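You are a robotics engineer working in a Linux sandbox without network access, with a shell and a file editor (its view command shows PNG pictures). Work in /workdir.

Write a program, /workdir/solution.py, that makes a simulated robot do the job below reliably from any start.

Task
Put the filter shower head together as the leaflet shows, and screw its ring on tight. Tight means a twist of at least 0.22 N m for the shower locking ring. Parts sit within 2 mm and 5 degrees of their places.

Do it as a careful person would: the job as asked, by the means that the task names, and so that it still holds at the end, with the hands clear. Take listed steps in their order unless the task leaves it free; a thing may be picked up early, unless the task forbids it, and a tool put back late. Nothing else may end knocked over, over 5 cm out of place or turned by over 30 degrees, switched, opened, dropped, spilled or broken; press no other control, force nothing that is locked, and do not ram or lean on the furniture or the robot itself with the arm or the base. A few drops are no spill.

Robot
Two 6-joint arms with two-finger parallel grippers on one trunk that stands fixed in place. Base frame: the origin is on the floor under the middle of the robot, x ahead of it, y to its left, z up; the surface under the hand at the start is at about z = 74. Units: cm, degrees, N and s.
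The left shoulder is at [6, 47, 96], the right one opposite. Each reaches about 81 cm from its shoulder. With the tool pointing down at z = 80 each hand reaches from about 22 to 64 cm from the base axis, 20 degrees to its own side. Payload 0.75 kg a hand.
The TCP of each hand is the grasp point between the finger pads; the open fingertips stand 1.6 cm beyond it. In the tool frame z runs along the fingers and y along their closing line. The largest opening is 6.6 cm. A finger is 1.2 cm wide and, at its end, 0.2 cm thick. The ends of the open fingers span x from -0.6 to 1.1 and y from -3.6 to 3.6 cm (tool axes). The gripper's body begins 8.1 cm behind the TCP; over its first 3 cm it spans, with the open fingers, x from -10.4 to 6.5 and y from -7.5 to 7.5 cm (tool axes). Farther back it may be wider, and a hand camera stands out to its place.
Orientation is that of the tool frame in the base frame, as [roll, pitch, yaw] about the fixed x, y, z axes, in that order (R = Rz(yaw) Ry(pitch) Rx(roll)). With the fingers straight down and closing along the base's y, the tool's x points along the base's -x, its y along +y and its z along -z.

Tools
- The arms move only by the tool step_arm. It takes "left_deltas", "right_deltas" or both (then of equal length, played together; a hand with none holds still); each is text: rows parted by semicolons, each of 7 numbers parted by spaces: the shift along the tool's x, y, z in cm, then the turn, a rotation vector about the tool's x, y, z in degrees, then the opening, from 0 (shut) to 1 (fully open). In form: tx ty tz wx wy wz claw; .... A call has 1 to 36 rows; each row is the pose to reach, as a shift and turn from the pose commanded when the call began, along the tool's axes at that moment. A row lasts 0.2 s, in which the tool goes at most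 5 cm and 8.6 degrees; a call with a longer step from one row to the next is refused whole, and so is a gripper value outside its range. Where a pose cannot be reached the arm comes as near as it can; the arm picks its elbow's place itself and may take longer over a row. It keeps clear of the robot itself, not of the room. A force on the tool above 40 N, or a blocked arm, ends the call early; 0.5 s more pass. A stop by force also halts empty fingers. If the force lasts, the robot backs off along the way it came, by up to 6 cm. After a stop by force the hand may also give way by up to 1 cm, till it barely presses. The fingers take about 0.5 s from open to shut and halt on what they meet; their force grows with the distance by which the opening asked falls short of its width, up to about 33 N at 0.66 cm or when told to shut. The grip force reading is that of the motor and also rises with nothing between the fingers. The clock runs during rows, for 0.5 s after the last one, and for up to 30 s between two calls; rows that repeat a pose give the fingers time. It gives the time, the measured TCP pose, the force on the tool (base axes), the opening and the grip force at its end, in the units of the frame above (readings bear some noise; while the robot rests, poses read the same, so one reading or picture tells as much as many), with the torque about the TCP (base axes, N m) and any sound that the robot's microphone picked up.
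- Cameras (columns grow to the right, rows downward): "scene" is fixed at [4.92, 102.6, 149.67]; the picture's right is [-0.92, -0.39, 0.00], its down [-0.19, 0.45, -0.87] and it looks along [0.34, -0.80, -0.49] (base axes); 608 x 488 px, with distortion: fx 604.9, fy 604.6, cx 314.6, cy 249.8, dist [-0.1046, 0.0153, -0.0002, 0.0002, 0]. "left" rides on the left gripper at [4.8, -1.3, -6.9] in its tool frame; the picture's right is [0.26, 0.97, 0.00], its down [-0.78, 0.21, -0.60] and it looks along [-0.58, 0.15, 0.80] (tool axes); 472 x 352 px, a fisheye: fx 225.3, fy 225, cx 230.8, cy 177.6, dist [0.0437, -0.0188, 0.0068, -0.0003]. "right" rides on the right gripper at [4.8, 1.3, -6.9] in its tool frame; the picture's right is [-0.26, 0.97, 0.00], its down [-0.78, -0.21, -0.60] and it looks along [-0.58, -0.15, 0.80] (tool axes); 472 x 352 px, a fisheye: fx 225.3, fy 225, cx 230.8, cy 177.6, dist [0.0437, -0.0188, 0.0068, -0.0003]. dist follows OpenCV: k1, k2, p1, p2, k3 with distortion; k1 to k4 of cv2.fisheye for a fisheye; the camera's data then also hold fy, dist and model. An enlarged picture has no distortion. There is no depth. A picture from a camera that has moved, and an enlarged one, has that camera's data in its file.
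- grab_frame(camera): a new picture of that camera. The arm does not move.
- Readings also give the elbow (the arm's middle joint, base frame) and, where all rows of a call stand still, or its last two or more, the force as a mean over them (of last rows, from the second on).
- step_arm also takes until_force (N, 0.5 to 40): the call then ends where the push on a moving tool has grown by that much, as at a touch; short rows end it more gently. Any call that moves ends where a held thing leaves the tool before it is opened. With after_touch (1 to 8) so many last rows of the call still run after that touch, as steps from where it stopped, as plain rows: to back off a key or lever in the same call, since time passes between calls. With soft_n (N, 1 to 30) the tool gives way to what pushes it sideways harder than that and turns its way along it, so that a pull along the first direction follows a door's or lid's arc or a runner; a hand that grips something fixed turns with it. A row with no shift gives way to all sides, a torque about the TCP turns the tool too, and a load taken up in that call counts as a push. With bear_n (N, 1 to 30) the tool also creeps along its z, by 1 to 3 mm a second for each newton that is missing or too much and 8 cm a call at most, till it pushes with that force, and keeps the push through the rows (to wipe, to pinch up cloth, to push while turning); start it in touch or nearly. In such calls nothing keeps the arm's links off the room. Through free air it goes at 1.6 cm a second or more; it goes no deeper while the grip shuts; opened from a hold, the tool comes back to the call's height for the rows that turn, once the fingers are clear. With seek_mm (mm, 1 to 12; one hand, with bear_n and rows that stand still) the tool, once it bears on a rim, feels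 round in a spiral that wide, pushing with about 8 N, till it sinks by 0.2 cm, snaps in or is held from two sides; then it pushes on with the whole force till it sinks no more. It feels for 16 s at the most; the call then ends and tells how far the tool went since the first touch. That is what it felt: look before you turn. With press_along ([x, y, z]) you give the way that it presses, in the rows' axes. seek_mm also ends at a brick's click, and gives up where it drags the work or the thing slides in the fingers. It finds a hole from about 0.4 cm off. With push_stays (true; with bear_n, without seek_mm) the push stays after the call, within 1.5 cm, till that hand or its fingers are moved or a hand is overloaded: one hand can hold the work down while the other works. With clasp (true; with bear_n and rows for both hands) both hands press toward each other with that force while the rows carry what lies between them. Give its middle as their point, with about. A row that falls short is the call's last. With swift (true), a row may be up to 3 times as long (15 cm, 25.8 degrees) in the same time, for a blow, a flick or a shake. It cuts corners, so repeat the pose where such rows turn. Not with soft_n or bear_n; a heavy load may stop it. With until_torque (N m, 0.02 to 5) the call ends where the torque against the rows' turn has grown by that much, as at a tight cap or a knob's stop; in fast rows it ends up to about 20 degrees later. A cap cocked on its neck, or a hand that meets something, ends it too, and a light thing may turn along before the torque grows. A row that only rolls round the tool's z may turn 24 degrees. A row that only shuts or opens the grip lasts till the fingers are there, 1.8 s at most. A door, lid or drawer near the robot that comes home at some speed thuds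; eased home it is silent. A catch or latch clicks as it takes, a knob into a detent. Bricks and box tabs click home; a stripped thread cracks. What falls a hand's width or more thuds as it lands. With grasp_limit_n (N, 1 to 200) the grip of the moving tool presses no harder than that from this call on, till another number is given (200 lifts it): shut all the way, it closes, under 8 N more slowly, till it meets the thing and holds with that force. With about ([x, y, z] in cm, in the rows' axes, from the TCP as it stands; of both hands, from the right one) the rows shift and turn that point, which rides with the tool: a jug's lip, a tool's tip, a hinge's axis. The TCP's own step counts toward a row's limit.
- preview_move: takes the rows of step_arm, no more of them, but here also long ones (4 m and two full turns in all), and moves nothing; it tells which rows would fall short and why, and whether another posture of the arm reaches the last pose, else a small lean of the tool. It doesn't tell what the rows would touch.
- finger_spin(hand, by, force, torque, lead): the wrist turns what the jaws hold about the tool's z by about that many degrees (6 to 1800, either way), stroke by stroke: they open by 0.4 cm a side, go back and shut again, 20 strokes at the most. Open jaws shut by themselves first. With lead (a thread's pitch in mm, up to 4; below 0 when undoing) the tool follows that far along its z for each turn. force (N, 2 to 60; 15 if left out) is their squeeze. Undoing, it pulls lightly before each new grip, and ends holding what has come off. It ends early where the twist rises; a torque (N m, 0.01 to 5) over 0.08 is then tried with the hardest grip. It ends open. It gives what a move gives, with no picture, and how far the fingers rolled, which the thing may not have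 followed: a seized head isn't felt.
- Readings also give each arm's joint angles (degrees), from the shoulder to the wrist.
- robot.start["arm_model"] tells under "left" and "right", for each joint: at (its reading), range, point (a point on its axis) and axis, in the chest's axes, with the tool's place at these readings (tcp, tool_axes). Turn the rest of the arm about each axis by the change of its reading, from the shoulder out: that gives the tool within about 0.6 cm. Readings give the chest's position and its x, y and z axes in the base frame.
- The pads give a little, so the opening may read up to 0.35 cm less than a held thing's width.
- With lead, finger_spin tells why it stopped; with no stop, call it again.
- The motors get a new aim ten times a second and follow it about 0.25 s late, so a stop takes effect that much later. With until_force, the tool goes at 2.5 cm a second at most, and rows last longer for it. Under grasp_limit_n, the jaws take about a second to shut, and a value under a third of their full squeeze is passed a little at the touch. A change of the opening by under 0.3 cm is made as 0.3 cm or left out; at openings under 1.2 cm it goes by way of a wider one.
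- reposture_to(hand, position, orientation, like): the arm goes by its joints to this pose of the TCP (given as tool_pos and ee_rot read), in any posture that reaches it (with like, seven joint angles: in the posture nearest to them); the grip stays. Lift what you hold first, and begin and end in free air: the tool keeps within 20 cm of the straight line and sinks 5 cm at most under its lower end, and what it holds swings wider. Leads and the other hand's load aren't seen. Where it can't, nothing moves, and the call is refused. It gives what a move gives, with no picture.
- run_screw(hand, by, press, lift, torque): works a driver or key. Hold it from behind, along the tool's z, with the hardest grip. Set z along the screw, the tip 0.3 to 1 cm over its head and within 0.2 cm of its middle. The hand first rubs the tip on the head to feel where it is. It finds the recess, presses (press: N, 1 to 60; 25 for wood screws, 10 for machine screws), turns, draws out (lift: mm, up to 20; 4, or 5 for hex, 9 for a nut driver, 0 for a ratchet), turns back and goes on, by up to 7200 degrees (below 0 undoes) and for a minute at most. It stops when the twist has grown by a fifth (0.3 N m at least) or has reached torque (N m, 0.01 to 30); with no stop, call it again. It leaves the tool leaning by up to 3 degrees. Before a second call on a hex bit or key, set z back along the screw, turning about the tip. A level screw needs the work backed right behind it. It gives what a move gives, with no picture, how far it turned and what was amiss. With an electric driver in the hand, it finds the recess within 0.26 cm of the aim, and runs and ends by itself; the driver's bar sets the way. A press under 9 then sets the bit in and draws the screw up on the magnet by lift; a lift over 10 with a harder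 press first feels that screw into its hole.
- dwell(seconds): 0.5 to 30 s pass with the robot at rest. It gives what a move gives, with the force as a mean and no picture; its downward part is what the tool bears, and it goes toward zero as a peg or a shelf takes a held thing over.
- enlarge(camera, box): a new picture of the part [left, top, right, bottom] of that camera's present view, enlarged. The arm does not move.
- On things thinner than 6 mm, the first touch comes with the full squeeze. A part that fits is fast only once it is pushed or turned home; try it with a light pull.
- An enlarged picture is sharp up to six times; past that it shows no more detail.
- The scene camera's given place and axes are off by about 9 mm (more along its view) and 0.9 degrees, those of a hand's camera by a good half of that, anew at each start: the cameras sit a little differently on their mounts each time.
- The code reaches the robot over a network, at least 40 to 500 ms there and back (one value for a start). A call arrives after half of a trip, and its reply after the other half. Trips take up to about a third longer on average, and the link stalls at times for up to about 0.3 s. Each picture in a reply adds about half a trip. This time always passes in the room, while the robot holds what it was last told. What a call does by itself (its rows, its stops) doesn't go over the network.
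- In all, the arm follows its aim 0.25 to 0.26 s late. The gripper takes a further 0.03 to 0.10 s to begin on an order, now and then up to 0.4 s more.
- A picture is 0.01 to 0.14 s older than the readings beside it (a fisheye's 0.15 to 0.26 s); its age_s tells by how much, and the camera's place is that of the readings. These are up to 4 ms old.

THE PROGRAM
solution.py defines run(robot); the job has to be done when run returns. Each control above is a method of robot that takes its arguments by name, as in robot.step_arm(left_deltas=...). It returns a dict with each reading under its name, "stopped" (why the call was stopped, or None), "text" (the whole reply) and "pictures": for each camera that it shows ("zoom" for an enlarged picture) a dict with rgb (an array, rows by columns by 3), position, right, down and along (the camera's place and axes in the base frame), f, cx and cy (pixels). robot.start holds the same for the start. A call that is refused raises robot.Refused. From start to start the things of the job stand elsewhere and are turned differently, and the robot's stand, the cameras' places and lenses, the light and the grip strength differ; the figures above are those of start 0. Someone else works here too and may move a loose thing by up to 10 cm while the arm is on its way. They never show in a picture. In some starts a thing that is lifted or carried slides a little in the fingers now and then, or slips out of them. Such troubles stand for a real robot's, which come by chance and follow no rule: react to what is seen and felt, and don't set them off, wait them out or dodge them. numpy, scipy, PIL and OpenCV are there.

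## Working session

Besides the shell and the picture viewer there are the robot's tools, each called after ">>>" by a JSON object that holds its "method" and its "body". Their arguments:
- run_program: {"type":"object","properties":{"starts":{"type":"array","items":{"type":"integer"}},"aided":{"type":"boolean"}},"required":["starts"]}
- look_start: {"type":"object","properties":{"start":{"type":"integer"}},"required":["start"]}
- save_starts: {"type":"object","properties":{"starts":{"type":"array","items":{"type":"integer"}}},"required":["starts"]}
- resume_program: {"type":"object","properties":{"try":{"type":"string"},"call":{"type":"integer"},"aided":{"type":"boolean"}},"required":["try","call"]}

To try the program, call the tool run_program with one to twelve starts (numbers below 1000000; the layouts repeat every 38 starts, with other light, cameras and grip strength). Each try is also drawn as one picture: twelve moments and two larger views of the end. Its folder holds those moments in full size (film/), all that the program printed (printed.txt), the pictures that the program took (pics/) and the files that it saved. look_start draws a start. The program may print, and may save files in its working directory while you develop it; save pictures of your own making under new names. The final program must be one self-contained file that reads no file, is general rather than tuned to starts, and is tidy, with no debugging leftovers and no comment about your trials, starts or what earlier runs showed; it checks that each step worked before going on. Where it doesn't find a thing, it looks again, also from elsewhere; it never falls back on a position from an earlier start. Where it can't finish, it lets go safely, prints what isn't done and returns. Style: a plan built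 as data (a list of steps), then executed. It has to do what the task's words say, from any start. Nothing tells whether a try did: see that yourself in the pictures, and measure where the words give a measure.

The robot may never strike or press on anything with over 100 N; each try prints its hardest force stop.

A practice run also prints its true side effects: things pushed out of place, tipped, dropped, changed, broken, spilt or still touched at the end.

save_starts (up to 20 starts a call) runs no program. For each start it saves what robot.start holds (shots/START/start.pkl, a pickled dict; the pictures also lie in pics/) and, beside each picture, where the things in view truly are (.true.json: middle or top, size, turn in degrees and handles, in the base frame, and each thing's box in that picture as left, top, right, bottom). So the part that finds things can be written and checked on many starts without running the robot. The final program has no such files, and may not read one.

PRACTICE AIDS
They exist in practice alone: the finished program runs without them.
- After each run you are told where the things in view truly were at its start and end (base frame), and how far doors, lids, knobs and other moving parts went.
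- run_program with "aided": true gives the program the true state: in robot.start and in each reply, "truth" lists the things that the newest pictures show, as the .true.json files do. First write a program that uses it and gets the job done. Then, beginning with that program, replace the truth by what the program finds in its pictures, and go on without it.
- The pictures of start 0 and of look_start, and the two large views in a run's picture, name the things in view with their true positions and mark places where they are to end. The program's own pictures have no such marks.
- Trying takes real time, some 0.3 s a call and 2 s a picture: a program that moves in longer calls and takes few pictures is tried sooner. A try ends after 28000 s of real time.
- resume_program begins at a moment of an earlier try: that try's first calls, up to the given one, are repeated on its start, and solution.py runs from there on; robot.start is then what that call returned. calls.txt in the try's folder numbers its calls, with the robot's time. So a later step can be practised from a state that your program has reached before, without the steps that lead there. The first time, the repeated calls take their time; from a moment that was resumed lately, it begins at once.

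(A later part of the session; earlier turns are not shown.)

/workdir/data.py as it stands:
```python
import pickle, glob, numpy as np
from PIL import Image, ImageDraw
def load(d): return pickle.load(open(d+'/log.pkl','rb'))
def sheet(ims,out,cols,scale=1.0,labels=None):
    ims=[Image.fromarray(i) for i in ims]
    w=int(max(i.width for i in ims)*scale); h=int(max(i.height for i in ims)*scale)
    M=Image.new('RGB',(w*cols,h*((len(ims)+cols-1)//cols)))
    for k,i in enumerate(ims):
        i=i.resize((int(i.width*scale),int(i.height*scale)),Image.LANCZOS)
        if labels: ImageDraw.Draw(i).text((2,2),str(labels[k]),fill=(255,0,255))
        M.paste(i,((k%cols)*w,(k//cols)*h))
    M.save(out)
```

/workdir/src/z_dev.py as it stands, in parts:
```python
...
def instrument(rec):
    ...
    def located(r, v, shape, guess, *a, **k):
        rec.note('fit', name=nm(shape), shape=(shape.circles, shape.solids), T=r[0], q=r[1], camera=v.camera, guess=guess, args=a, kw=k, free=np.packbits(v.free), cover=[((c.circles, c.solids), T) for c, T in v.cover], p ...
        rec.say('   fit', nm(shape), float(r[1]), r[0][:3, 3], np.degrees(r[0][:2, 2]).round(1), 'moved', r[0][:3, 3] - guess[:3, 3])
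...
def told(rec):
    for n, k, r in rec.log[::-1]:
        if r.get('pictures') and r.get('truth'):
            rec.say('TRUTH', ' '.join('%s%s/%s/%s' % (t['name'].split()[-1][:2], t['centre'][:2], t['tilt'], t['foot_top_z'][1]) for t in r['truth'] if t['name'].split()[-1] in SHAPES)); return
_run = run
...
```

```bash
cd /workdir; cat src/e_job.py
```

```text
# ----------------------------------------------------------------- the job

TRAVEL_HEIGHT = 87.0
PARKING = (28, 36, 98)
FINGER_CHECKS = ((42, 19, 104), (34, 26, 100), (46, 28, 96))
STATIONS = (((30, 16, 110), (46, 0)), ((40, 20, 104), (55, 6)), ((26, 24, 104), (33, 14)), ((30, 12, 108), (44, -10)))


def own_side(arm, point):
    """A point that is given for the left arm, mirrored for the right one."""
    return np.array(point) * (1, np.sign(SHOULDER[arm.side][1]), 1)


def station(arm, place, target):
    """The hand at a place, turned so that its camera overlooks a target on the table."""
    place, target = own_side(arm, place), own_side(arm, (*target, BOARD_TOP))
    return stood(pose(place) @ turn("z", -15 * np.sign(place[1])) @ FINGERS_DOWN, unit(target - place))


@dataclass
class Load:
    arm: Arm
    name: str
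    in_hand: np.ndarray


class Job:
    def __init__(self, robot):
        self.robot = robot
        self.arms = [Arm(robot, side) for side in ("left", "right")]
        self.left, self.right = self.arms
        self.world = World(*self.arms)
        self.load = None
        self.holder = None
        self.tight = False

    # -- moving about

    def fly(self, arm, target, **options):
        """Go to the target over the top of everything."""
        here, way = arm.pose, []
        if apart(here, target) > 3 or norm(step_between(here, target)[3:]) > 20:
            way = [raised(T, TRAVEL_HEIGHT - T[2, 3]) for T in (here, target) if T[2, 3] < TRAVEL_HEIGHT - 0.5]
        arm.move(*way, target, **options)

    def park(self, arm):
        parked = pose(own_side(arm, PARKING)) @ FINGERS_DOWN
        if arm is not self.holder and apart(arm.pose, parked) > 5:
            self.fly(arm, parked)

    def travel(self, arm, target, **options):
        """Like fly, with the other hand out of the way."""
        self.park(self.left if arm is self.right else self.right)
        self.fly(arm, target, **options)

    # -- looking

    def measure(self, view, name, guess, spread, depths=(-1, 0, 1)):
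        """A thing's pose near a guess, and how well it fits."""
        world, possible = self.world, lambda T: self.world.can_lie(name, T)
        if name == "body":
            T, score = view.locate(world.shape(name), stood(guess), spread, (-1, 0, 1), (), 30, possible)
            return stood(T), score
        if "body" in world.things:
            view.cover = [(world.shape("body"), world.things["body"])]
        T, score = view.locate(SHAPES[name], stood(guess), spread, depths, (15, 30), 0, possible)
        return T, score * view.colours_fit(name, T)

    def lose(self, name, why):
        self.world.things.pop(name, None)
        return Trouble(why)

    def inspect(self, arm, name, spread):
        """Measure a thing anew from close by."""
        world, guess = self.world, self.world.things[name]
        T, score = self.measure(arm.view(guess[:3, 3], 3.4 + spread), name, guess, spread)
        if score < 0.35:
            raise self.lose(name, f"the {name} is not where it was")
        world.things[name] = T
        return T

    def inspect_body(self, arm):
        """Look the body over from above, cup and handle."""
        world = self.world
        self.travel(arm, world.viewpoint(arm, apply(world.things["body"], (-4, 0, 0)), 14), opening=FULL_OPENING)
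        cup = self.inspect(arm, "body", 3)
        world.things["body"], score = find_handle(arm.view(apply(cup, (-6, 0, HANDLE_AXIS)), 14), cup)
        if score < 0.25:
            raise self.lose("body", "the body's handle does not show")

    def missing(self):
        known = [*self.world.things, *self.world.seated] + ([self.load.name] if self.load else [])
        return [name for name in SHAPES if name not in known]

    def identify(self, arm, wide, spot):
        """See whether one of the missing things lies where the wide view shows a spot."""
        world, fits = self.world, []

        def above(height):
            return spot + (wide.eye - spot) * (height - spot[2]) / (wide.eye - spot)[2]

        if room_between(np.r_[above(BOARD_TOP + 1.5)[:2], 0][None], world.obstacles()) < 1:
            return
        view = arm.view(above(BOARD_TOP + 1.5), 6)
        for name in self.missing():
            guess = world.resting(name, above(world.ground(spot) - SHAPES[name].foot / 2))
            T, score = self.measure(view, name, guess, 2.5)
            if score > 0.4:
                T, handle = find_handle(wide, T) if name == "body" else (T, 1)
                if handle > 0.3:
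                    fits.append((-score, name, T))
        if fits:
            _, name, world.things[name] = cheapest(fits)

    def look_in_cup(self, arm, name):
        """Look whether a part lies in or on the cup, and note it as seated if it is home."""
        world, home = self.world, raised(self.world.things["body"], HANDLING[name].seat)
        self.travel(arm, world.viewpoint(arm, world.things["body"][:3, 3], 7), rest=3, opening=FULL_OPENING)
        T, score = self.measure(arm.view(world.things["body"][:3, 3], 5), name, home, 2, (-4, -3, -2, -1, 0))
        if score > 0.35:
            if apart(T, home) < 1.2 and T[2, 3] - home[2, 3] < 0.9 and angle(T[:3, 2], UP) < 4:
                world.seated[name] = HANDLING[name].seat
            else:
                world.things[name] = T

    # -- handling

    def choose(self, choice, arms, name):
        cost, arm, spin, tilt = choice(arms)
        if cost >= IMPOSSIBLE:
            raise self.lose(name, f"no hand can get at the {name}")
        return arm, spin, tilt

    def close_on(self, arm, name, tool):
        how = HANDLING[name]
        arm.move(backed(tool, 2.5), opening=how.approach)
        if norm(arm.settle(tool, within=0.12, pace=0.8)) > 0.6:
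            raise Trouble(f"the fingers do not get down around the {name}")
        if not -0.45 < arm.grip(0, grasp_limit_n=how.squeeze) - how.width < 0.35:
            raise Trouble(f"the fingers missed the {name}")

    def take_part(self, name):
        world = self.world
        arm, spin, tilt = self.choose(lambda arms: world.choose_grip(arms, name), self.arms, name)
        self.travel(arm, backed(grip_pose(name, world.things[name], spin, tilt), 8), opening=FULL_OPENING)
        T = self.inspect(arm, name, 3)
        _, spin, tilt = self.choose(lambda arms: world.choose_grip(arms, name), [arm], name)
        self.fly(arm, backed(grip_pose(name, T, spin, tilt), 3.5), rest=3)
        T = self.inspect(arm, name, 1)
        level = BOARD_TOP - SHAPES[name].foot
        if inside_board(world.board, T[:3, 3]) > 2 and abs(T[2, 3] - level) < 1.2 and angle(T[:3, 2], UP) < 5:
            T = arm.calibrate(T, level)
        self.close_on(arm, name, grip_pose(name, T, spin, tilt))
        self.load = Load(arm, name, inv(arm.pose) @ T)
        del world.things[name]
        arm.move(raised(arm.pose, 2.5), pace=0.6, rest=0, free=False)

    def take_handle(self, grip, choice):
        """Grip the body by its handle; gives the arm."""
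        world = self.world
        arm, _, _ = self.choose(choice, self.arms, "body")
        self.inspect_body(arm)
        _, spin, tilt = self.choose(choice, [arm], "body")
        self.fly(arm, backed(grip_pose(grip, world.things["body"], spin, tilt), 6), rest=3)
        view = arm.view(apply(world.things["body"], HANDLING[grip].tip), 9)
        body, score = view.snap(lambda T: handle_edges(T, view.eye), world.things["body"], (24, 16, 10, 6, 6),
                                np.array([5, 5, 1e6, 1e6, 1e6, 1e6]))
        if score < 0.25:
            raise self.lose("body", "the body is not where it was")
        world.things["body"] = body
        self.close_on(arm, grip, grip_pose(grip, body, spin, tilt))
        return arm

    def see_load(self):
        """Measure how the part sits in the hand; gives the view."""
        arm, name = self.load.arm, self.load.name
        view = arm.view(apply(arm.pose @ self.load.in_hand, (0, 0, -1)), 5.4)
        T, score = view.locate(SHAPES[name], arm.pose @ self.load.in_hand, 1.0, (-0.5, 0, 0.5), (10, 20))
        if score < 0.3:
            raise Trouble(f"the {name} does not show in the hand")
        view.cover.append((SHAPES[name], T))
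        self.load.in_hand = inv(arm.pose) @ T
        return view

    def let_go(self, arm):
        arm.grip(min(arm.opening + 0.9, FULL_OPENING))
        if self.load and self.load.arm is arm:
            self.load = None
        if self.holder is arm:
            self.holder = None
        if arm.pose[2, 3] < TRAVEL_HEIGHT - 1:
            arm.move(raised(arm.pose, 3), pace=1.2, rest=0, free=False)
        arm.move(raised(arm.pose, max(TRAVEL_HEIGHT - arm.pose[2, 3], 1)), opening=FULL_OPENING)

    def put_down(self):
        """Set the load down on the board."""
        world, load = self.world, self.load
        arm, name = load.arm, load.name
        if name == "body":
            T = world.kept_free if world.kept_free is not None else world.things["body"]
            arm.move(raised(arm.pose, 2.5), pace=0.5, rest=0, free=False)
            self.travel(arm, raised(T, 2.5) @ inv(load.in_hand), pace=1.8)
        else:
            cost, T = world.put_aside(arm, name, load.in_hand, world.free_places(name))
            if cost >= IMPOSSIBLE:
                raise Trouble(f"there is no place to set the {name} down")
            self.travel(arm, raised(T, 2.5) @ inv(load.in_hand), rest=3)
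            self.see_load()
            T = pose(T[:3, 3], stood(arm.pose @ load.in_hand)[:3, :3])
        arm.move(T @ inv(load.in_hand), pace=0.5, rest=3, free=False)
        world.things[name] = T
        self.let_go(arm)

    def insert(self):
        """Lower the held part into the cup; tells whether that can be done as it is held."""
        world, load = self.world, self.load
        arm, name = load.arm, load.name
        how, foot = HANDLING[name], SHAPES[name].foot
        top = max([0, *world.seated.values()])
        for height, spread in ((4.2, 2.5), (2.8, 0.8), (0.35, 0)):
            cost, T = world.put_in(arm, name, load.in_hand, slack=6)
            if cost >= IMPOSSIBLE:
                return False
            tool = T @ inv(load.in_hand)
            over = raised(tool, top + height - foot - how.release)
            if spread:
                self.travel(arm, over, rest=3)
                world.things["body"], score = self.measure(self.see_load(), "body", world.things["body"], spread)
                if score < 0.25:
                    raise self.lose("body", "the body is not where it was")
        arm.settle(over, pace=0.8)
        for target, pace in ((raised(tool, excess(top - 0.9 - foot - how.release)), 0.15), (tool, 0.3)):
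            if arm.move(target, pace=pace, free=False)[2] < -0.6 and name != "ring":
                raise Trouble(f"the {name} does not go in")
        return True

    # -- the steps; each does nothing if it is done already

    def find_board(self):
        """Calibrate both cameras on the fingers, and both arms on the board."""
        if self.world.board is not None:
            return
        seen = []
        for arm in sorted(self.arms, key=lambda arm: abs(arm.pose[1, 3])):
            for place in FINGER_CHECKS:
                self.fly(arm, pose(own_side(arm, place)) @ FINGERS_DOWN, opening=FULL_OPENING)
                if arm.calibrate_camera():
                    break
            else:
                raise Trouble(f"the {arm.side} camera does not show the fingers clearly")
        for arm in self.arms:
            for place, target in STATIONS:
                self.fly(arm, station(arm, place, target))
                board, score = find_board(arm.wide_view())
                if score > 0.65:
                    break
            else:
                raise Trouble("the work board is not in sight")
            seen.append(arm.calibrate(board, BOARD_TOP))
        middle = np.mean(seen, axis=0)[:2, 3]
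        ahead = np.mean([arm.calibrate(board, BOARD_TOP, middle) for arm, board in zip(self.arms, seen)], axis=0)[:2, 0]
        self.world.board = shift(*middle, BOARD_TOP) @ turn("z", np.degrees(np.arctan2(ahead[1], ahead[0])))

    def find_things(self):
        """Look for whatever is missing, from one place after another."""
        free = [arm for arm in self.arms[::-1] if not (self.load and self.load.arm is arm)]
        for (place, target), arm in product(STATIONS, free):
            if not self.missing():
                return
            if self.load:
                self.park(self.load.arm)
            self.fly(arm, station(arm, place, target))
            wide = arm.wide_view()
            for spot in find_spots(wide, self.world.board):
                if self.missing():
                    self.identify(arm, wide, spot)
        if "body" in self.world.things and len(self.missing()) == 1 and not self.load:
            self.look_in_cup(self.right, self.missing()[0])
        if self.missing():
            raise Trouble("not found: " + ", ".join(self.missing()))

    def lay_body(self):
        """Lay the body where the right hand can turn the ring while the left one holds the handle."""
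        world = self.world
        if self.load and self.load.name == "body":
            self.put_down()
        if self.tight or world.body_lies_well():
            world.kept_free = None
            return
        if self.load:
            self.put_down()
        cost, target = world.choose_lie()
        if cost >= IMPOSSIBLE:
            raise Trouble("the body cannot be brought within reach of both hands")
        world.kept_free = target
        for name in world.in_the_way(target):
            self.take_part(name)
            self.put_down()
        arm = self.take_handle("body", lambda arms: world.choose_carry(arms, target))
        self.load = Load(arm, "body", inv(arm.pose) @ world.things["body"])
        self.put_down()
        world.kept_free = None
        self.inspect_body(arm)
        if not world.body_lies_well():
            raise Trouble("the body did not come to lie where it should")

    def fit(self, name):
        """Put a part into the cup, by way of another grip if need be."""
        for _ in range(3):
            if name in self.world.seated:
                return
            if self.load and self.load.name != name:
                self.put_down()
            if not self.load:
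                self.take_part(name)
            arm = self.load.arm
            if self.insert():
                self.let_go(arm)
                self.look_in_cup(arm, name)
                if name not in self.world.seated:
                    raise Trouble(f"the {name} is not seated")
            else:
                self.put_down()
        if name not in self.world.seated:
            raise Trouble(f"no grip on the {name} lets it be put in")

    def screw_ring(self):
        """Hold the handle with the left hand and turn the ring with the right one till it is tight."""
        world, arm = self.world, self.right
        if self.tight:
            return
        self.holder = self.take_handle("handle", lambda arms: world.choose_hold(world.things["body"]))
        spin = cheapest((abs(arm.solve(grip_pose("ring", world.things["body"], spin, 0))[5]), spin)
                        for spin in range(0, 360, 10))[1]
        for height, spread in ((7, 3), (3.5, 1)):
            tool = grip_pose("ring", raised(world.things["body"], HANDLING["ring"].seat), spin, 0) @ shift(0.1)
            self.fly(arm, backed(tool, height), rest=3, opening=FULL_OPENING)
            self.inspect(arm, "body", spread)
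        tool = grip_pose("ring", raised(world.things["body"], HANDLING["ring"].seat), spin, 0) @ shift(0.1)
        self.close_on(arm, "ring", raised(tool, 0.3))
        for i in range(4):
            reply = self.robot.finger_spin(hand="right", by=720, force=15, torque=0.35, lead=1.5)
            arm.read(reply)
            arm.view(world.things["body"][:3, 3], 5)
        arm.lose_command()
        self.tight = True

    def clear_hands(self):
        for arm in self.arms[::-1]:
            if arm.pose[2, 3] < TRAVEL_HEIGHT + 2:
                self.let_go(arm)
        for arm in self.arms[::-1]:
            self.park(arm)

    # -- after trouble

    def recover(self):
        """Bring both hands up, and forget a load that has left the fingers."""
        for arm in self.arms[::-1]:
            if self.load and self.load.arm is arm:
                if abs(arm.grip(0) - HANDLING[self.load.name].width) < 0.5:
                    arm.move(raised(arm.pose, excess(TRAVEL_HEIGHT + 1 - arm.pose[2, 3])), pace=1.5)
                    continue
                self.world.things.pop(self.load.name, None)
            elif arm.pose[2, 3] > TRAVEL_HEIGHT + 2:
                continue
            self.let_go(arm)


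# ---------------------------------------------------------------- the plan

PLAN = [
    ("find the work board", Job.find_board),
    ("find the body and the parts", Job.find_things),
    ("lay the body within reach", Job.lay_body),
    ("put the strainer in", Job.fit, "strainer"),
    ("put the filter in", Job.fit, "filter"),
    ("put the seal in", Job.fit, "seal"),
    ("put the spray plate on", Job.fit, "plate"),
    ("put the locking ring on", Job.fit, "ring"),
    ("screw the ring tight", Job.screw_ring),
    ("take the hands clear", Job.clear_hands),
]
TRIES = 3


def run(robot):
    job = Job(robot)
    failures = [0] * len(PLAN)
    while max(failures) < TRIES:
        index = 0
        try:
            if any(failures):
                job.recover()
            for index, (_, action, *arguments) in enumerate(PLAN):
                action(job, *arguments)
            return
        except (Trouble, robot.Refused) as trouble:
            failures[index] += 1
            print(f"Could not {PLAN[index][0]}: {trouble}")
```

```bash
cd /workdir; sed -i 's/, guess=guess, args=a, kw=k, /, guess=guess, /' src/z_dev.py; grep -v '      move' runs/015_start5/trace.txt | cut -c1-480 | tail -120
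```

```text
 85  157.8    grip right 0.0 -> 0.62 24.4
 88  163.2    fit seal 0.73 [32.58 -0.19 83.96] [-3.7  2.6] moved [ 0.18  0.05 -0.36]
 88  163.2    held seal [ 0.29 -2.23  1.52] [0.4 4. ]
 88  163.2    fit stack 0.65 [32.41  0.03 79.07] [-0.1 -0. ] moved [-0.33 -0.06 -0.79]
 90  165.9    fit seal 0.73 [32.56  0.23 82.86] [0.1 0.2] moved [-0. -0.  0.]
 90  165.9    held seal [ 0.29 -2.22  1.52] [0.3 4. ]
 90  165.9    fit stack 0.66 [32.4   0.01 79.1 ] [ 0.1 -0.1] moved [-0.01 -0.02  0.03]
 96  175.3    fit seal 0.73 [32.37 -0.13 80.25] [0.6 0.5] moved [-0.02 -0.    0.01]
 96  175.3    held seal [ 0.3  -2.21  1.51] [0.2 4. ]
 96  175.3    fit stack 0.58 [32.4   0.02 79.02] [0.1 0. ] moved [ 0.    0.01 -0.08]
 96  175.3 ALIGN seal 0.58 [-0.03 -0.16  1.23] in tool [ 0.15 -0.05]
 99  182.1    grip right 1.52 -> 1.54 0.0
103  186.8    fit seal 0.82 [32.47  0.05 79.34] [-0.9 -1.7] moved [ 0.07  0.03 -0.06]
103  186.8 SEAT seal False
103  186.8 TRUTH bo[33.1, 6.9]/0/79.8 st[31.5, -0.5]/0/77.7 fi[31.5, -0.5]/0/79.5 se[31.6, -0.6]/0/80.1 pl[35.4, -8.5]/0/77.0 ri[45.2, -2.9]/0/77.1
103  186.8 TROUBLE the seal is not seated
104  189.3    grip right 6.6 -> 6.6 0.1
108  193.7    fit seal 0.25 [ 58.55 -11.55  75.64] [30.4 -2.7] moved [-2.47 -0.2   0.84]
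109  193.7    fit seal 0.15 [36.28 14.77 75.33] [ 23.2 -20.8] moved [ 1.16 -1.62 -0.67]
110  193.7    fit seal 0.0 [21.43 47.42 75.34] [0. 0.] moved [2.5  1.64 0.54]
111  193.7    fit seal 0.0 [18.93 34.31 74.8 ] [0. 0.] moved [0. 0. 0.]
112  193.7    fit seal 0.0 [18.17 41.96 74.8 ] [0. 0.] moved [0. 0. 0.]
113  193.7    fit seal 0.04 [ 34.7  -30.6   74.79] [29.   2.2] moved [ 1.48 -1.39 -0.01]
114  193.7    fit seal 0.15 [36.28 14.87 75.42] [ 23.  -20.9] moved [ 1.17  2.44 -0.58]
115  193.7    fit seal 0.0 [16.74 27.85 73.66] [0. 0.] moved [-2.45 -2.37 -1.14]
116  193.7    fit seal 0.02 [32.66 43.87 74.33] [30.3 -1.6] moved [-2.09 -0.64 -0.47]
119  205.5    fit seal 0.18 [63.43 25.79 73.88] [11.2 -6.8] moved [-1.68 -0.11 -0.92]
120  205.5    fit seal 0.1 [35.27 12.94 77.2 ] [29.5  0.4] moved [-0.35  1.37  1.2 ]
121  205.5    fit seal 0.13 [35.25 14.35 77.91] [30.3 -0.1] moved [-0.37 -1.17  1.91]
122  205.5    fit seal 0.06 [39.33 34.19 73.78] [ -7.7 -17.5] moved [ 1.78 -2.44 -1.02]
125  212.2    fit seal 0.03 [ 62.64 -24.54  76.  ] [27.7  0.3] moved [ 1.94 -0.5   1.2 ]
126  212.2    fit seal 0.18 [ 59.27 -11.86  74.77] [30.8 -0.8] moved [-1.68 -0.13 -0.03]
127  212.2    fit seal 0.01 [37.36 15.24 76.23] [31.5  4.4] moved [1.9  1.46 0.23]
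130  217.9    fit seal 0.0 [32.71  9.39 77.52] [0. 0.] moved [-2.51 -1.99  1.52]
131  217.9    fit seal 0.14 [ 72.06 -21.13  73.86] [  1.2 -28.2] moved [ 0.11  0.17 -0.94]
132  217.9    fit seal 0.0 [36.68 15.41 75.99] [0. 0.] moved [ 0.48  0.32 -0.01]
133  217.9    fit seal 0.05 [ 62.44 -24.37  74.82] [ 20.1 -20.8] moved [2.52 0.01 0.02]
134  217.9    fit seal 0.07 [ 48.08 -15.12  74.78] [  0.1 -19.6] moved [ 0.97  3.37 -0.02]
137  225.5    fit seal 0.13 [19.25 36.52 73.9 ] [ 7.8 -1.3] moved [ 0.27 -1.44 -0.9 ]
138  225.5    fit seal 0.3 [18.37 43.8  76.1 ] [-3.8 24.7] moved [-2.15  2.26  1.3 ]
139  225.5    fit seal 0.15 [36.55 14.15 76.64] [ 13.3 -13. ] moved [0.99 0.12 0.64]
140  225.5    fit seal 0.02 [ 34.67 -22.81  74.81] [26.6 -1. ] moved [2.64 0.62 0.01]
141  225.5    fit seal 0.28 [ 58.08 -10.26  76.57] [29.5 -1.8] moved [-3.11  1.14  1.77]
142  225.5    fit seal 0.39 [35.48  4.6  75.34] [-1.6 -8.9] moved [ 0.66 -2.76 -0.66]
143  225.5    fit seal 0.05 [46.55 49.17 75.39] [29.5 -2.2] moved [1.48 0.72 0.59]
146  235.5    fit seal 0.12 [35.2  11.67 76.75] [22.4 15.2] moved [-0.11  0.49  0.75]
147  235.5    fit seal 0.12 [35.8  16.51 77.79] [22.5 21. ] moved [0.23 1.38 1.79]
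148  235.5    fit seal 0.3 [ 19.58 -33.37  75.52] [ -0.7 -28.3] moved [-0.17 -1.03  0.72]
151  241.3    fit seal 0.26 [ 58.06 -11.56  75.96] [30.2 -2.7] moved [-2.26 -0.15  1.16]
152  241.3    fit seal 0.0 [16.76 11.56 74.24] [0. 0.] moved [-2.41 -2.58 -0.56]
153  241.3    fit seal 0.16 [36.05 14.02 75.58] [ 23.1 -20.1] moved [ 0.93 -2.38 -0.42]
154  241.3    fit seal 0.0 [16.24 15.69 74.09] [0. 0.] moved [-2.42 -2.54 -0.71]
155  241.3    fit seal 0.27 [57.77 -4.83 76.49] [30.8 -1.1] moved [-2.8   1.47  1.69]
156  241.3    fit seal 0.0 [17.03  7.44 74.41] [0. 0.] moved [-2.4  -2.62 -0.39]
157  241.3    fit seal 0.03 [46.83 48.56 75.34] [27.4 -1.3] moved [2.62 0.69 0.54]
158  241.3    fit seal 0.16 [35.98 13.92 75.42] [ 22.6 -20.5] moved [ 0.87  1.48 -0.58]
159  241.3    fit seal 0.0 [15.98 19.82 73.95] [0. 0.] moved [-2.43 -2.5  -0.85]
162  252.5    fit seal 0.12 [35.16 11.79 76.84] [28.8 -1.5] moved [-0.21  0.25  0.84]
163  252.5    fit seal 0.31 [60.91 25.04 75.16] [30.4 -2. ] moved [-2.71 -0.69  0.36]
164  252.5    fit seal 0.0 [ 17.27 -17.    76.55] [0. 0.] moved [-2.4  -1.86  1.75]
165  252.5    fit seal 0.0 [ 17.02 -20.98  76.67] [0. 0.] moved [-2.4  -1.75  1.87]
166  252.5    fit seal 0.13 [35.31 13.   76.79] [29.6 -0. ] moved [-0.06 -2.49  0.79]
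169  263.9    fit seal 0.79 [32.45  0.06 79.33] [-1.8 -0.6] moved [ 0.05  0.04 -0.07]
169  263.9 SEAT seal True
169  263.9 TRUTH bo[33.1, 6.9]/0/79.8 st[31.5, -0.5]/0/77.7 fi[31.5, -0.5]/0/79.5 se[31.6, -0.6]/0/80.1 pl[35.4, -8.5]/0/77.0 ri[45.2, -2.9]/0/77.1
169  263.9 choose plate right (45, 0)
171  268.4    fit plate 0.76 [36.41 -7.91 75.24] [-0.3 -0.1] moved [-0.26 -0.4  -0.53]
171  268.4 choose plate right (45, 0)
173  271.4    fit plate 0.71 [36.38 -7.95 75.21] [-0.1 -0. ] moved [-0.03 -0.04 -0.02]
173  271.4    calib right [ 0.19  0.79 -0.86  0.55 -2.9   0.66] [36.3  -8.04 75.58] [-0.1 -0. ]
177  279.9    grip right 0.0 -> 1.29 18.1
180  284.7    fit plate 0.71 [32.16 -0.25 84.36] [-5.  -7.3] moved [-0.1   0.01  0.08]
180  284.7    held plate [ 0.34 -0.01  1.81] [9.1 0.5]
180  284.7    fit stack 0.76 [32.36 -0.1  79.46] [ 0.1 -0.1] moved [-0.03 -0.11  0.35]
182  289.0    fit plate 0.66 [32.68  0.26 83.52] [ 0.1 -0.5] moved [ 0. -0. -0.]
182  289.0    held plate [ 0.33 -0.01  1.81] [8.8 0.1]
182  289.0    fit stack 0.81 [32.34 -0.11 79.23] [-0.  0.] moved [-0.02 -0.01 -0.22]
188  298.4    fit plate 0.63 [32.49  0.07 80.63] [6.3 2.3] moved [-0.01  0.   -0.16]
188  298.4    held plate [ 0.31 -0.01  1.97] [2.1 1.2]
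188  298.4    fit stack 0.77 [32.34 -0.1  79.41] [0.1 0.1] moved [0.   0.01 0.17]
188  298.4 ALIGN plate 0.77 [0.14 0.17 1.22] in tool [-0.18  0.13]
191  305.7    grip right 2.19 -> 2.19 0.1
195  310.6    fit plate 0.7 [32.37 -0.16 80.04] [-0.2 -0.2] moved [ 0.02 -0.05  0.11]
195  310.6 SEAT plate True
195  310.6 TRUTH bo[33.1, 6.9]/0/79.8 st[31.5, -0.5]/0/77.7 fi[31.5, -0.5]/0/79.5 se[31.5, -0.6]/0/80.1 pl[31.6, -0.6]/0/81.5 ri[45.2, -2.9]/0/77.1
195  310.6 choose ring right (45, 10)
197  314.8    fit ring 0.72 [46.02 -2.4  76.86] [-0.6 -0.8] moved [-0.36 -0.67 -0.43]
197  314.8 choose ring right (45, 10)
199  318.0    fit ring 0.7 [46.   -2.41 76.86] [-0.3 -0.5] moved [-0.02 -0.01 -0.  ]
199  318.0    calib right [ 0.25  0.65 -0.9   0.46 -2.64  0.81] [45.95 -2.43 77.  ] [-0.3 -0.4]
205  329.7    grip right 0.0 -> 5.68 12.9
208  334.5    fit ring 0.72 [32.8  -0.52 86.12] [-0.5  0. ] moved [ 0.17 -0.13 -0.06]
208  334.5    held ring [-0.09 -0.02  0.51] [-10.1  -0.2]
208  334.5    fit stack 0.58 [32.37 -0.12 79.45] [-0.  -0.2] moved [ 0.02 -0.01  0.22]
210  337.2    fit ring 0.69 [32.24 -0.2  84.75] [0.  0.6] moved [-0.   -0.    0.01]
210  337.2    held ring [-0.09 -0.02  0.5 ] [-10.2  -0.3]
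210  337.2    fit stack 0.54 [32.36 -0.16 79.51] [-0.  -0.1] moved [-0.01 -0.04  0.06]
216  346.5    fit ring 0.71 [32.21  0.   82.38] [ 0.2 -0.2] moved [-0.01  0.    0.  ]
216  346.5    held ring [-0.08 -0.01  0.5 ] [-10.3  -0.1]
216  346.5    fit stack 0.61 [32.39 -0.07 79.42] [ 0.2 -0.1] moved [ 0.03  0.09 -0.08]
216  346.5 ALIGN ring 0.61 [-0.18  0.08  2.96] in tool [0.04 0.19]
219  354.1    grip right 6.58 -> 6.6 0.0
223  359.0    fit ring 0.55 [32.43 -0.23 81.27] [ 1.  -0.4] moved [ 0.07 -0.07  0.17]
223  359.0 SEAT ring True
223  359.0 TRUTH bo[33.2, 6.9]/0/79.8 st[31.7, -0.6]/0/77.7 fi[31.7, -0.5]/0/79.5 se[31.7, -0.6]/0/80.1 pl[31.7, -0.5]/0/81.5 ri[31.7, -0.6]/0/81.3
223  359.0 choose body left (0, 20)
226  367.0    fit stack 0.57 [32.92  0.08 79.78] [-0.3  0.2] moved [0.56 0.24 0.27]
227  367.0    handle 0.74 -99.0
227  367.0 choose body left (180, -30)
229  373.7    hsnap 0.79 [ 0.29 -0.05  0.  ]
233  381.5    grip left 0.0 -> 2.67 28.1
235  385.2    fit stack 0.62 [32.44 -0.21 79.7 ] [-0.1  0. ] moved [-0.77 -0.24 -0.07]
237  387.9    fit stack 0.64 [32.48 -0.18 79.57] [-0.4 -0. ] moved [ 0.04  0.03 -0.14]
242  397.8    grip right 0.0 -> 5.8 13.2
243  454.4 finger_spin clock: 454.4 | left_tool_pos: [35.67, 14.39, 78.12] | left_ee_rot: [174.7, -32.7, -90.0] | left_contact_force: [-0.1, 0.8, 4.2] | left_torque: [-0.01, 0.05, -0.19] | left_opening: 2.65 | left_grip_force: 27.7 | left_joint angles: [34.7, 30.5, 0.0, 112.6, 57.2, 36.1, 75.8] | left_elbow: [22.69, 35.41, 118.8] | right_tool_pos: [32.47, -1.34, 77.75] | right_ee_rot: [-178.6, 2.3, 63.7] | right_contact_force: [-0.2, 0.8, 5.2] | right_torque: [-0
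245  480.1 finger_spin clock: 480.1 | left_tool_pos: [35.68, 14.38, 78.12] | left_ee_rot: [174.6, -32.7, -90.0] | left_contact_force: [-0.8, -0.7, 0.5] | left_torque: [0.21, -0.42, 0.21] | left_opening: 2.65 | left_grip_force: 27.2 | left_joint angles: [34.7, 30.5, 0.0, 112.6, 57.3, 36.1, 75.7] | left_elbow: [22.69, 35.41, 118.8] | right_tool_pos: [32.65, -1.32, 76.96] | right_ee_rot: [-177.3, 3.0, 73.7] | right_contact_force: [-0.5, -1.2, -0.6] | right_torque: [
247  504.8 finger_spin clock: 504.8 | left_tool_pos: [35.68, 14.41, 78.13] | left_ee_rot: [174.5, -32.8, -90.0] | left_contact_force: [0.2, 0.0, -0.2] | left_torque: [-0.01, -0.1, 0.08] | left_opening: 2.65 | left_grip_force: 27.4 | left_joint angles: [34.6, 30.5, 0.0, 112.6, 57.4, 36.3, 75.5] | left_elbow: [22.77, 35.39, 118.81] | right_tool_pos: [32.38, -1.66, 77.07] | right_ee_rot: [-175.1, 2.9, 94.7] | right_contact_force: [-2.6, -5.6, -2.7] | right_torque: [
249  530.2 finger_spin clock: 530.2 | left_tool_pos: [35.54, 14.39, 78.1] | left_ee_rot: [174.7, -32.9, -90.9] | left_contact_force: [-0.6, -0.6, -0.7] | left_torque: [0.13, -0.33, 0.15] | left_opening: 2.65 | left_grip_force: 27.6 | left_joint angles: [34.7, 30.5, 0.0, 112.6, 57.3, 36.5, 74.8] | left_elbow: [22.69, 35.4, 118.81] | right_tool_pos: [32.37, -1.64, 77.1] | right_ee_rot: [-174.1, 1.7, 103.6] | right_contact_force: [-1.6, -1.6, -0.1] | right_torque: [
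251  532.4    grip right 6.6 -> 6.6 0.0
254  537.4    grip left 3.57 -> 3.54 0.0
```

```bash
cd /workdir; cat shw.py dev.py; ls runs/015_start5 runs/015_start5/film
```

```text
from dev import *
import sys
d=sys.argv[1]; lo,hi=(int(sys.argv[2]),int(sys.argv[3])) if len(sys.argv)>3 else (0,9999)
st,log=load(d); P={}
for i,kind,k in notes(d):
    if kind=='fit' and lo<=k['pic']<=hi: P.setdefault(k['pic'],[]).append(k)
ims=[];lab=[]
for i,(n,kw,r) in enumerate(log):
    if n!='enlarge' or not lo<=i<=hi: continue
    im=r['pictures']['zoom']['rgb'].copy(); l=str(i)
    for k,c in zip(P.get(i,[]),[(255,0,255),(0,255,0),(255,255,0)]*9):
        v=view_of(log,k); pts,_=v.outline(Shape(*k['shape']),k['T'],48); l+=' %s %.2f'%(k['name'],k['q'])
        for u in v.pixels(pts): cv2.circle(im,(int(u[0]*16),int(u[1]*16)),14,c,-1,cv2.LINE_AA,4)
    ims.append(im); lab.append(l)
n=len(ims); cols=3 if n<=6 else 4 if n<=16 else 5 if n<=25 else 6
sheet(ims,'pics/m.png',cols,min(1,3.2/cols),lab)
import glob,pickle
for _f in sorted(glob.glob('/workdir/src/[a-y]_*.py')): exec(open(_f).read())
from data import load,sheet
np.set_printoptions(suppress=True,linewidth=170,precision=2)
def notes(d): return pickle.load(open(d+'/notes.pkl','rb'))
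def draw(v,shape,T,size=360,crop=3.8,im=None):
    P,_=v.outline(shape,T,60); c=v.pixels(T[:3,3]); h=crop*v.f/((T[:3,3]-v.eye)@v.camera[:3,2]); k=size/2/h
    M=np.array([[k,0,size/2-k*c[0]],[0,k,size/2-k*c[1]]])
    im=cv2.warpAffine(v.rgb,M,(size,size),flags=cv2.INTER_CUBIC)
    fr=cv2.warpAffine(v.free,M,(size,size)); im[fr==0]=im[fr==0]//2+np.uint8([0,0,70])
    for u in v.pixels(P)*k+M[:,2]: cv2.circle(im,(int(u[0]*16),int(u[1]*16)),13,(255,0,255),-1,cv2.LINE_AA,4)
    return im
def true_world(s):
    import json
    st=pickle.load(open(f'/workdir/shots/{s}/start.pkl','rb')); th={}
    for f in glob.glob(f'/workdir/shots/{s}/pics/*.true.json'):
        for t in json.load(open(f))['things']: th[t['name'].split()[-1]]=t
    R=type('R',(),{'start':st}); arms=[Arm(R,'left'),Arm(R,'right')]; w=World(*arms)
    for k,sh in SHAPES.items():
        t=th[k]; T=pose(t['centre'])@shift(z=-(sh.top+sh.foot)/2)
        if k=='body': T=T@turn('z',t['yaw'])@shift(7.6)
        w.things[k]=T
    b=th['board']; w.board=shift(*b['centre'][:2],BOARD_TOP)@turn('z',(b['yaw']+45)%90-45)
    for k in SHAPES:
        if th[k]['tilt']>3:
            l=apply(inv(w.board),w.things[k][:3,3])[:2]; i=np.argmin(BOARD_HALF-abs(l)); d=w.board[:3,i]*np.sign(l[i]); t=np.radians(th[k]['tilt'])
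            w.things[k]=stood(w.things[k],UP*np.cos(t)+d*np.sin(t))
    return w,arms,th
def view_of(log,k):
    v=View(log[k['pic']][2]['pictures']['zoom'],k['camera']); v.free=np.unpackbits(k['free']).reshape(v.free.shape); v.cover=[(Shape(*c),T) for c,T in k['cover']]; return v
runs/015_start5:
calls.txt
film
film.png
log.pkl
notes.pkl
pics
printed.txt
solution.py
trace.txt

runs/015_start5/film:
00_0s.png
01_23s.png
02_49s.png
03_74s.png
04_101s.png
05_126s.png
06_155s.png
07_195s.png
08_243s.png
09_306s.png
10_378s.png
11_549s.png
```

```bash
cd /workdir; python3 - <<'E'
from dev import *
st,log=load('runs/015_start5')
for i,(n,k,r) in enumerate(log):
    if n=='finger_spin':
        print(i,r['text'].replace('\n',' | ')[400:1500]); print([ (a,b) for a,b in r.items() if a not in('text','pictures','truth') and not a.startswith(('left','right','chest'))]); print()
    if i>=235 and r.get('truth') and r.get('pictures'):
        print(i,[(t['name'],t['centre'],t['yaw'],t['foot_top_z']) for t in r['truth'] if 'ring' in t['name'] or 'body' in t['name']])
E
python3 shw.py runs/015_start5 222 250 2>&1 | tail -1
```

```text
235 [('hand shower body', [33.2, 6.9, 77.5], -102.0, [75.2, 79.8]), ('shower locking ring', [31.7, -0.6, 80.3], -67.0, [79.4, 81.3])]
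237 [('hand shower body', [33.2, 6.9, 77.5], -102.0, [75.2, 79.8]), ('shower locking ring', [31.7, -0.6, 80.3], -67.0, [79.4, 81.3])]
243 _force: [-0.2, 0.8, 5.2] | right_torque: [-0.49, -0.21, 0.11] | right_opening: 5.8 | right_grip_force: 13.7 | right_joint angles: [59.4, 49.5, 0.0, 66.6, 1.3, 66.2, 175.1] | right_elbow: [19.61, -24.0, 110.9] | chest position: [-0.0, -0.01, 96.02] | chest axes: [[1.0, 0.0, 0.0001], [0.0, 1.0, 0.0], [-0.0001, 0.0, 1.0]] | fingers rolled: 153.0 | strokes: 5 | stopped: the arm has no room for the strokes
[('stopped', 'the arm has no room for the strokes'), ('clock', 454.4), ('fingers rolled', 153.0), ('strokes', 5)]

244 [('hand shower body', [33.4, 6.8, 77.5], -101.0, [75.2, 79.8]), ('shower locking ring', [31.9, -0.7, 80.3], 145.0, [79.4, 81.3])]
245 _force: [-0.5, -1.2, -0.6] | right_torque: [0.32, -0.21, -0.03] | right_opening: 6.58 | right_grip_force: 0.0 | right_joint angles: [59.1, 51.4, 0.0, 64.7, 2.0, 67.5, 164.6] | right_elbow: [20.01, -23.71, 110.1] | chest position: [0.01, -0.01, 96.02] | chest axes: [[1.0, 0.0, 0.0], [0.0, 1.0, 0.0], [0.0, 0.0, 1.0]] | stopped: the force on the tool changed by as much as was asked; the commanded pose is now the measured one | fingers rolled: 0.0 | strokes: 0
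[('stopped', 'the force on the tool changed by as much as was asked; the commanded pose is now the measured one'), ('clock', 480.1), ('fingers rolled', 0.0), ('strokes', 0)]

246 [('hand shower body', [33.4, 6.8, 77.5], -101.0, [75.2, 79.8]), ('shower locking ring', [32.0, -0.7, 80.3], 145.0, [79.4, 81.3])]
247 _force: [-2.6, -5.6, -2.7] | right_torque: [0.35, -0.13, -0.04] | right_opening: 6.6 | right_grip_force: 0.0 | right_joint angles: [58.9, 51.7, 0.0, 63.9, 2.4, 69.6, 143.3] | right_elbow: [20.0, -23.71, 109.87] | chest position: [0.01, -0.01, 96.02] | chest axes: [[1.0, 0.0, 0.0], [0.0, 1.0, 0.0], [0.0, 0.0, 1.0]] | stopped: the force on the tool changed by as much as was asked; the commanded pose is now the measured one | fingers rolled: 0.0 | strokes: 0
[('stopped', 'the force on the tool changed by as much as was asked; the commanded pose is now the measured one'), ('clock', 504.8), ('fingers rolled', 0.0), ('strokes', 0)]

248 [('hand shower body', [33.4, 6.8, 77.5], -100.0, [75.2, 79.8]), ('shower locking ring', [32.1, -0.7, 80.3], 145.0, [79.4, 81.3])]
249 _force: [-1.6, -1.6, -0.1] | right_torque: [0.33, -0.31, -0.06] | right_opening: 6.58 | right_grip_force: 0.0 | right_joint angles: [58.7, 51.8, 0.0, 63.8, 3.2, 69.8, 133.9] | right_elbow: [20.2, -23.69, 109.9] | chest position: [0.01, -0.01, 96.02] | chest axes: [[1.0, 0.0, 0.0001], [0.0, 1.0, 0.0], [-0.0001, 0.0, 1.0]] | stopped: the force on the tool changed by as much as was asked; the commanded pose is now the measured one | fingers rolled: 0.0 | strokes: 0
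[('stopped', 'the force on the tool changed by as much as was asked; the commanded pose is now the measured one'), ('clock', 530.2), ('fingers rolled', 0.0), ('strokes', 0)]

250 [('hand shower body', [33.1, 6.8, 77.5], -102.0, [75.2, 79.8]), ('shower locking ring', [31.6, -0.6, 80.3], 144.0, [79.4, 81.3])]
EOFError: Ran out of input
```

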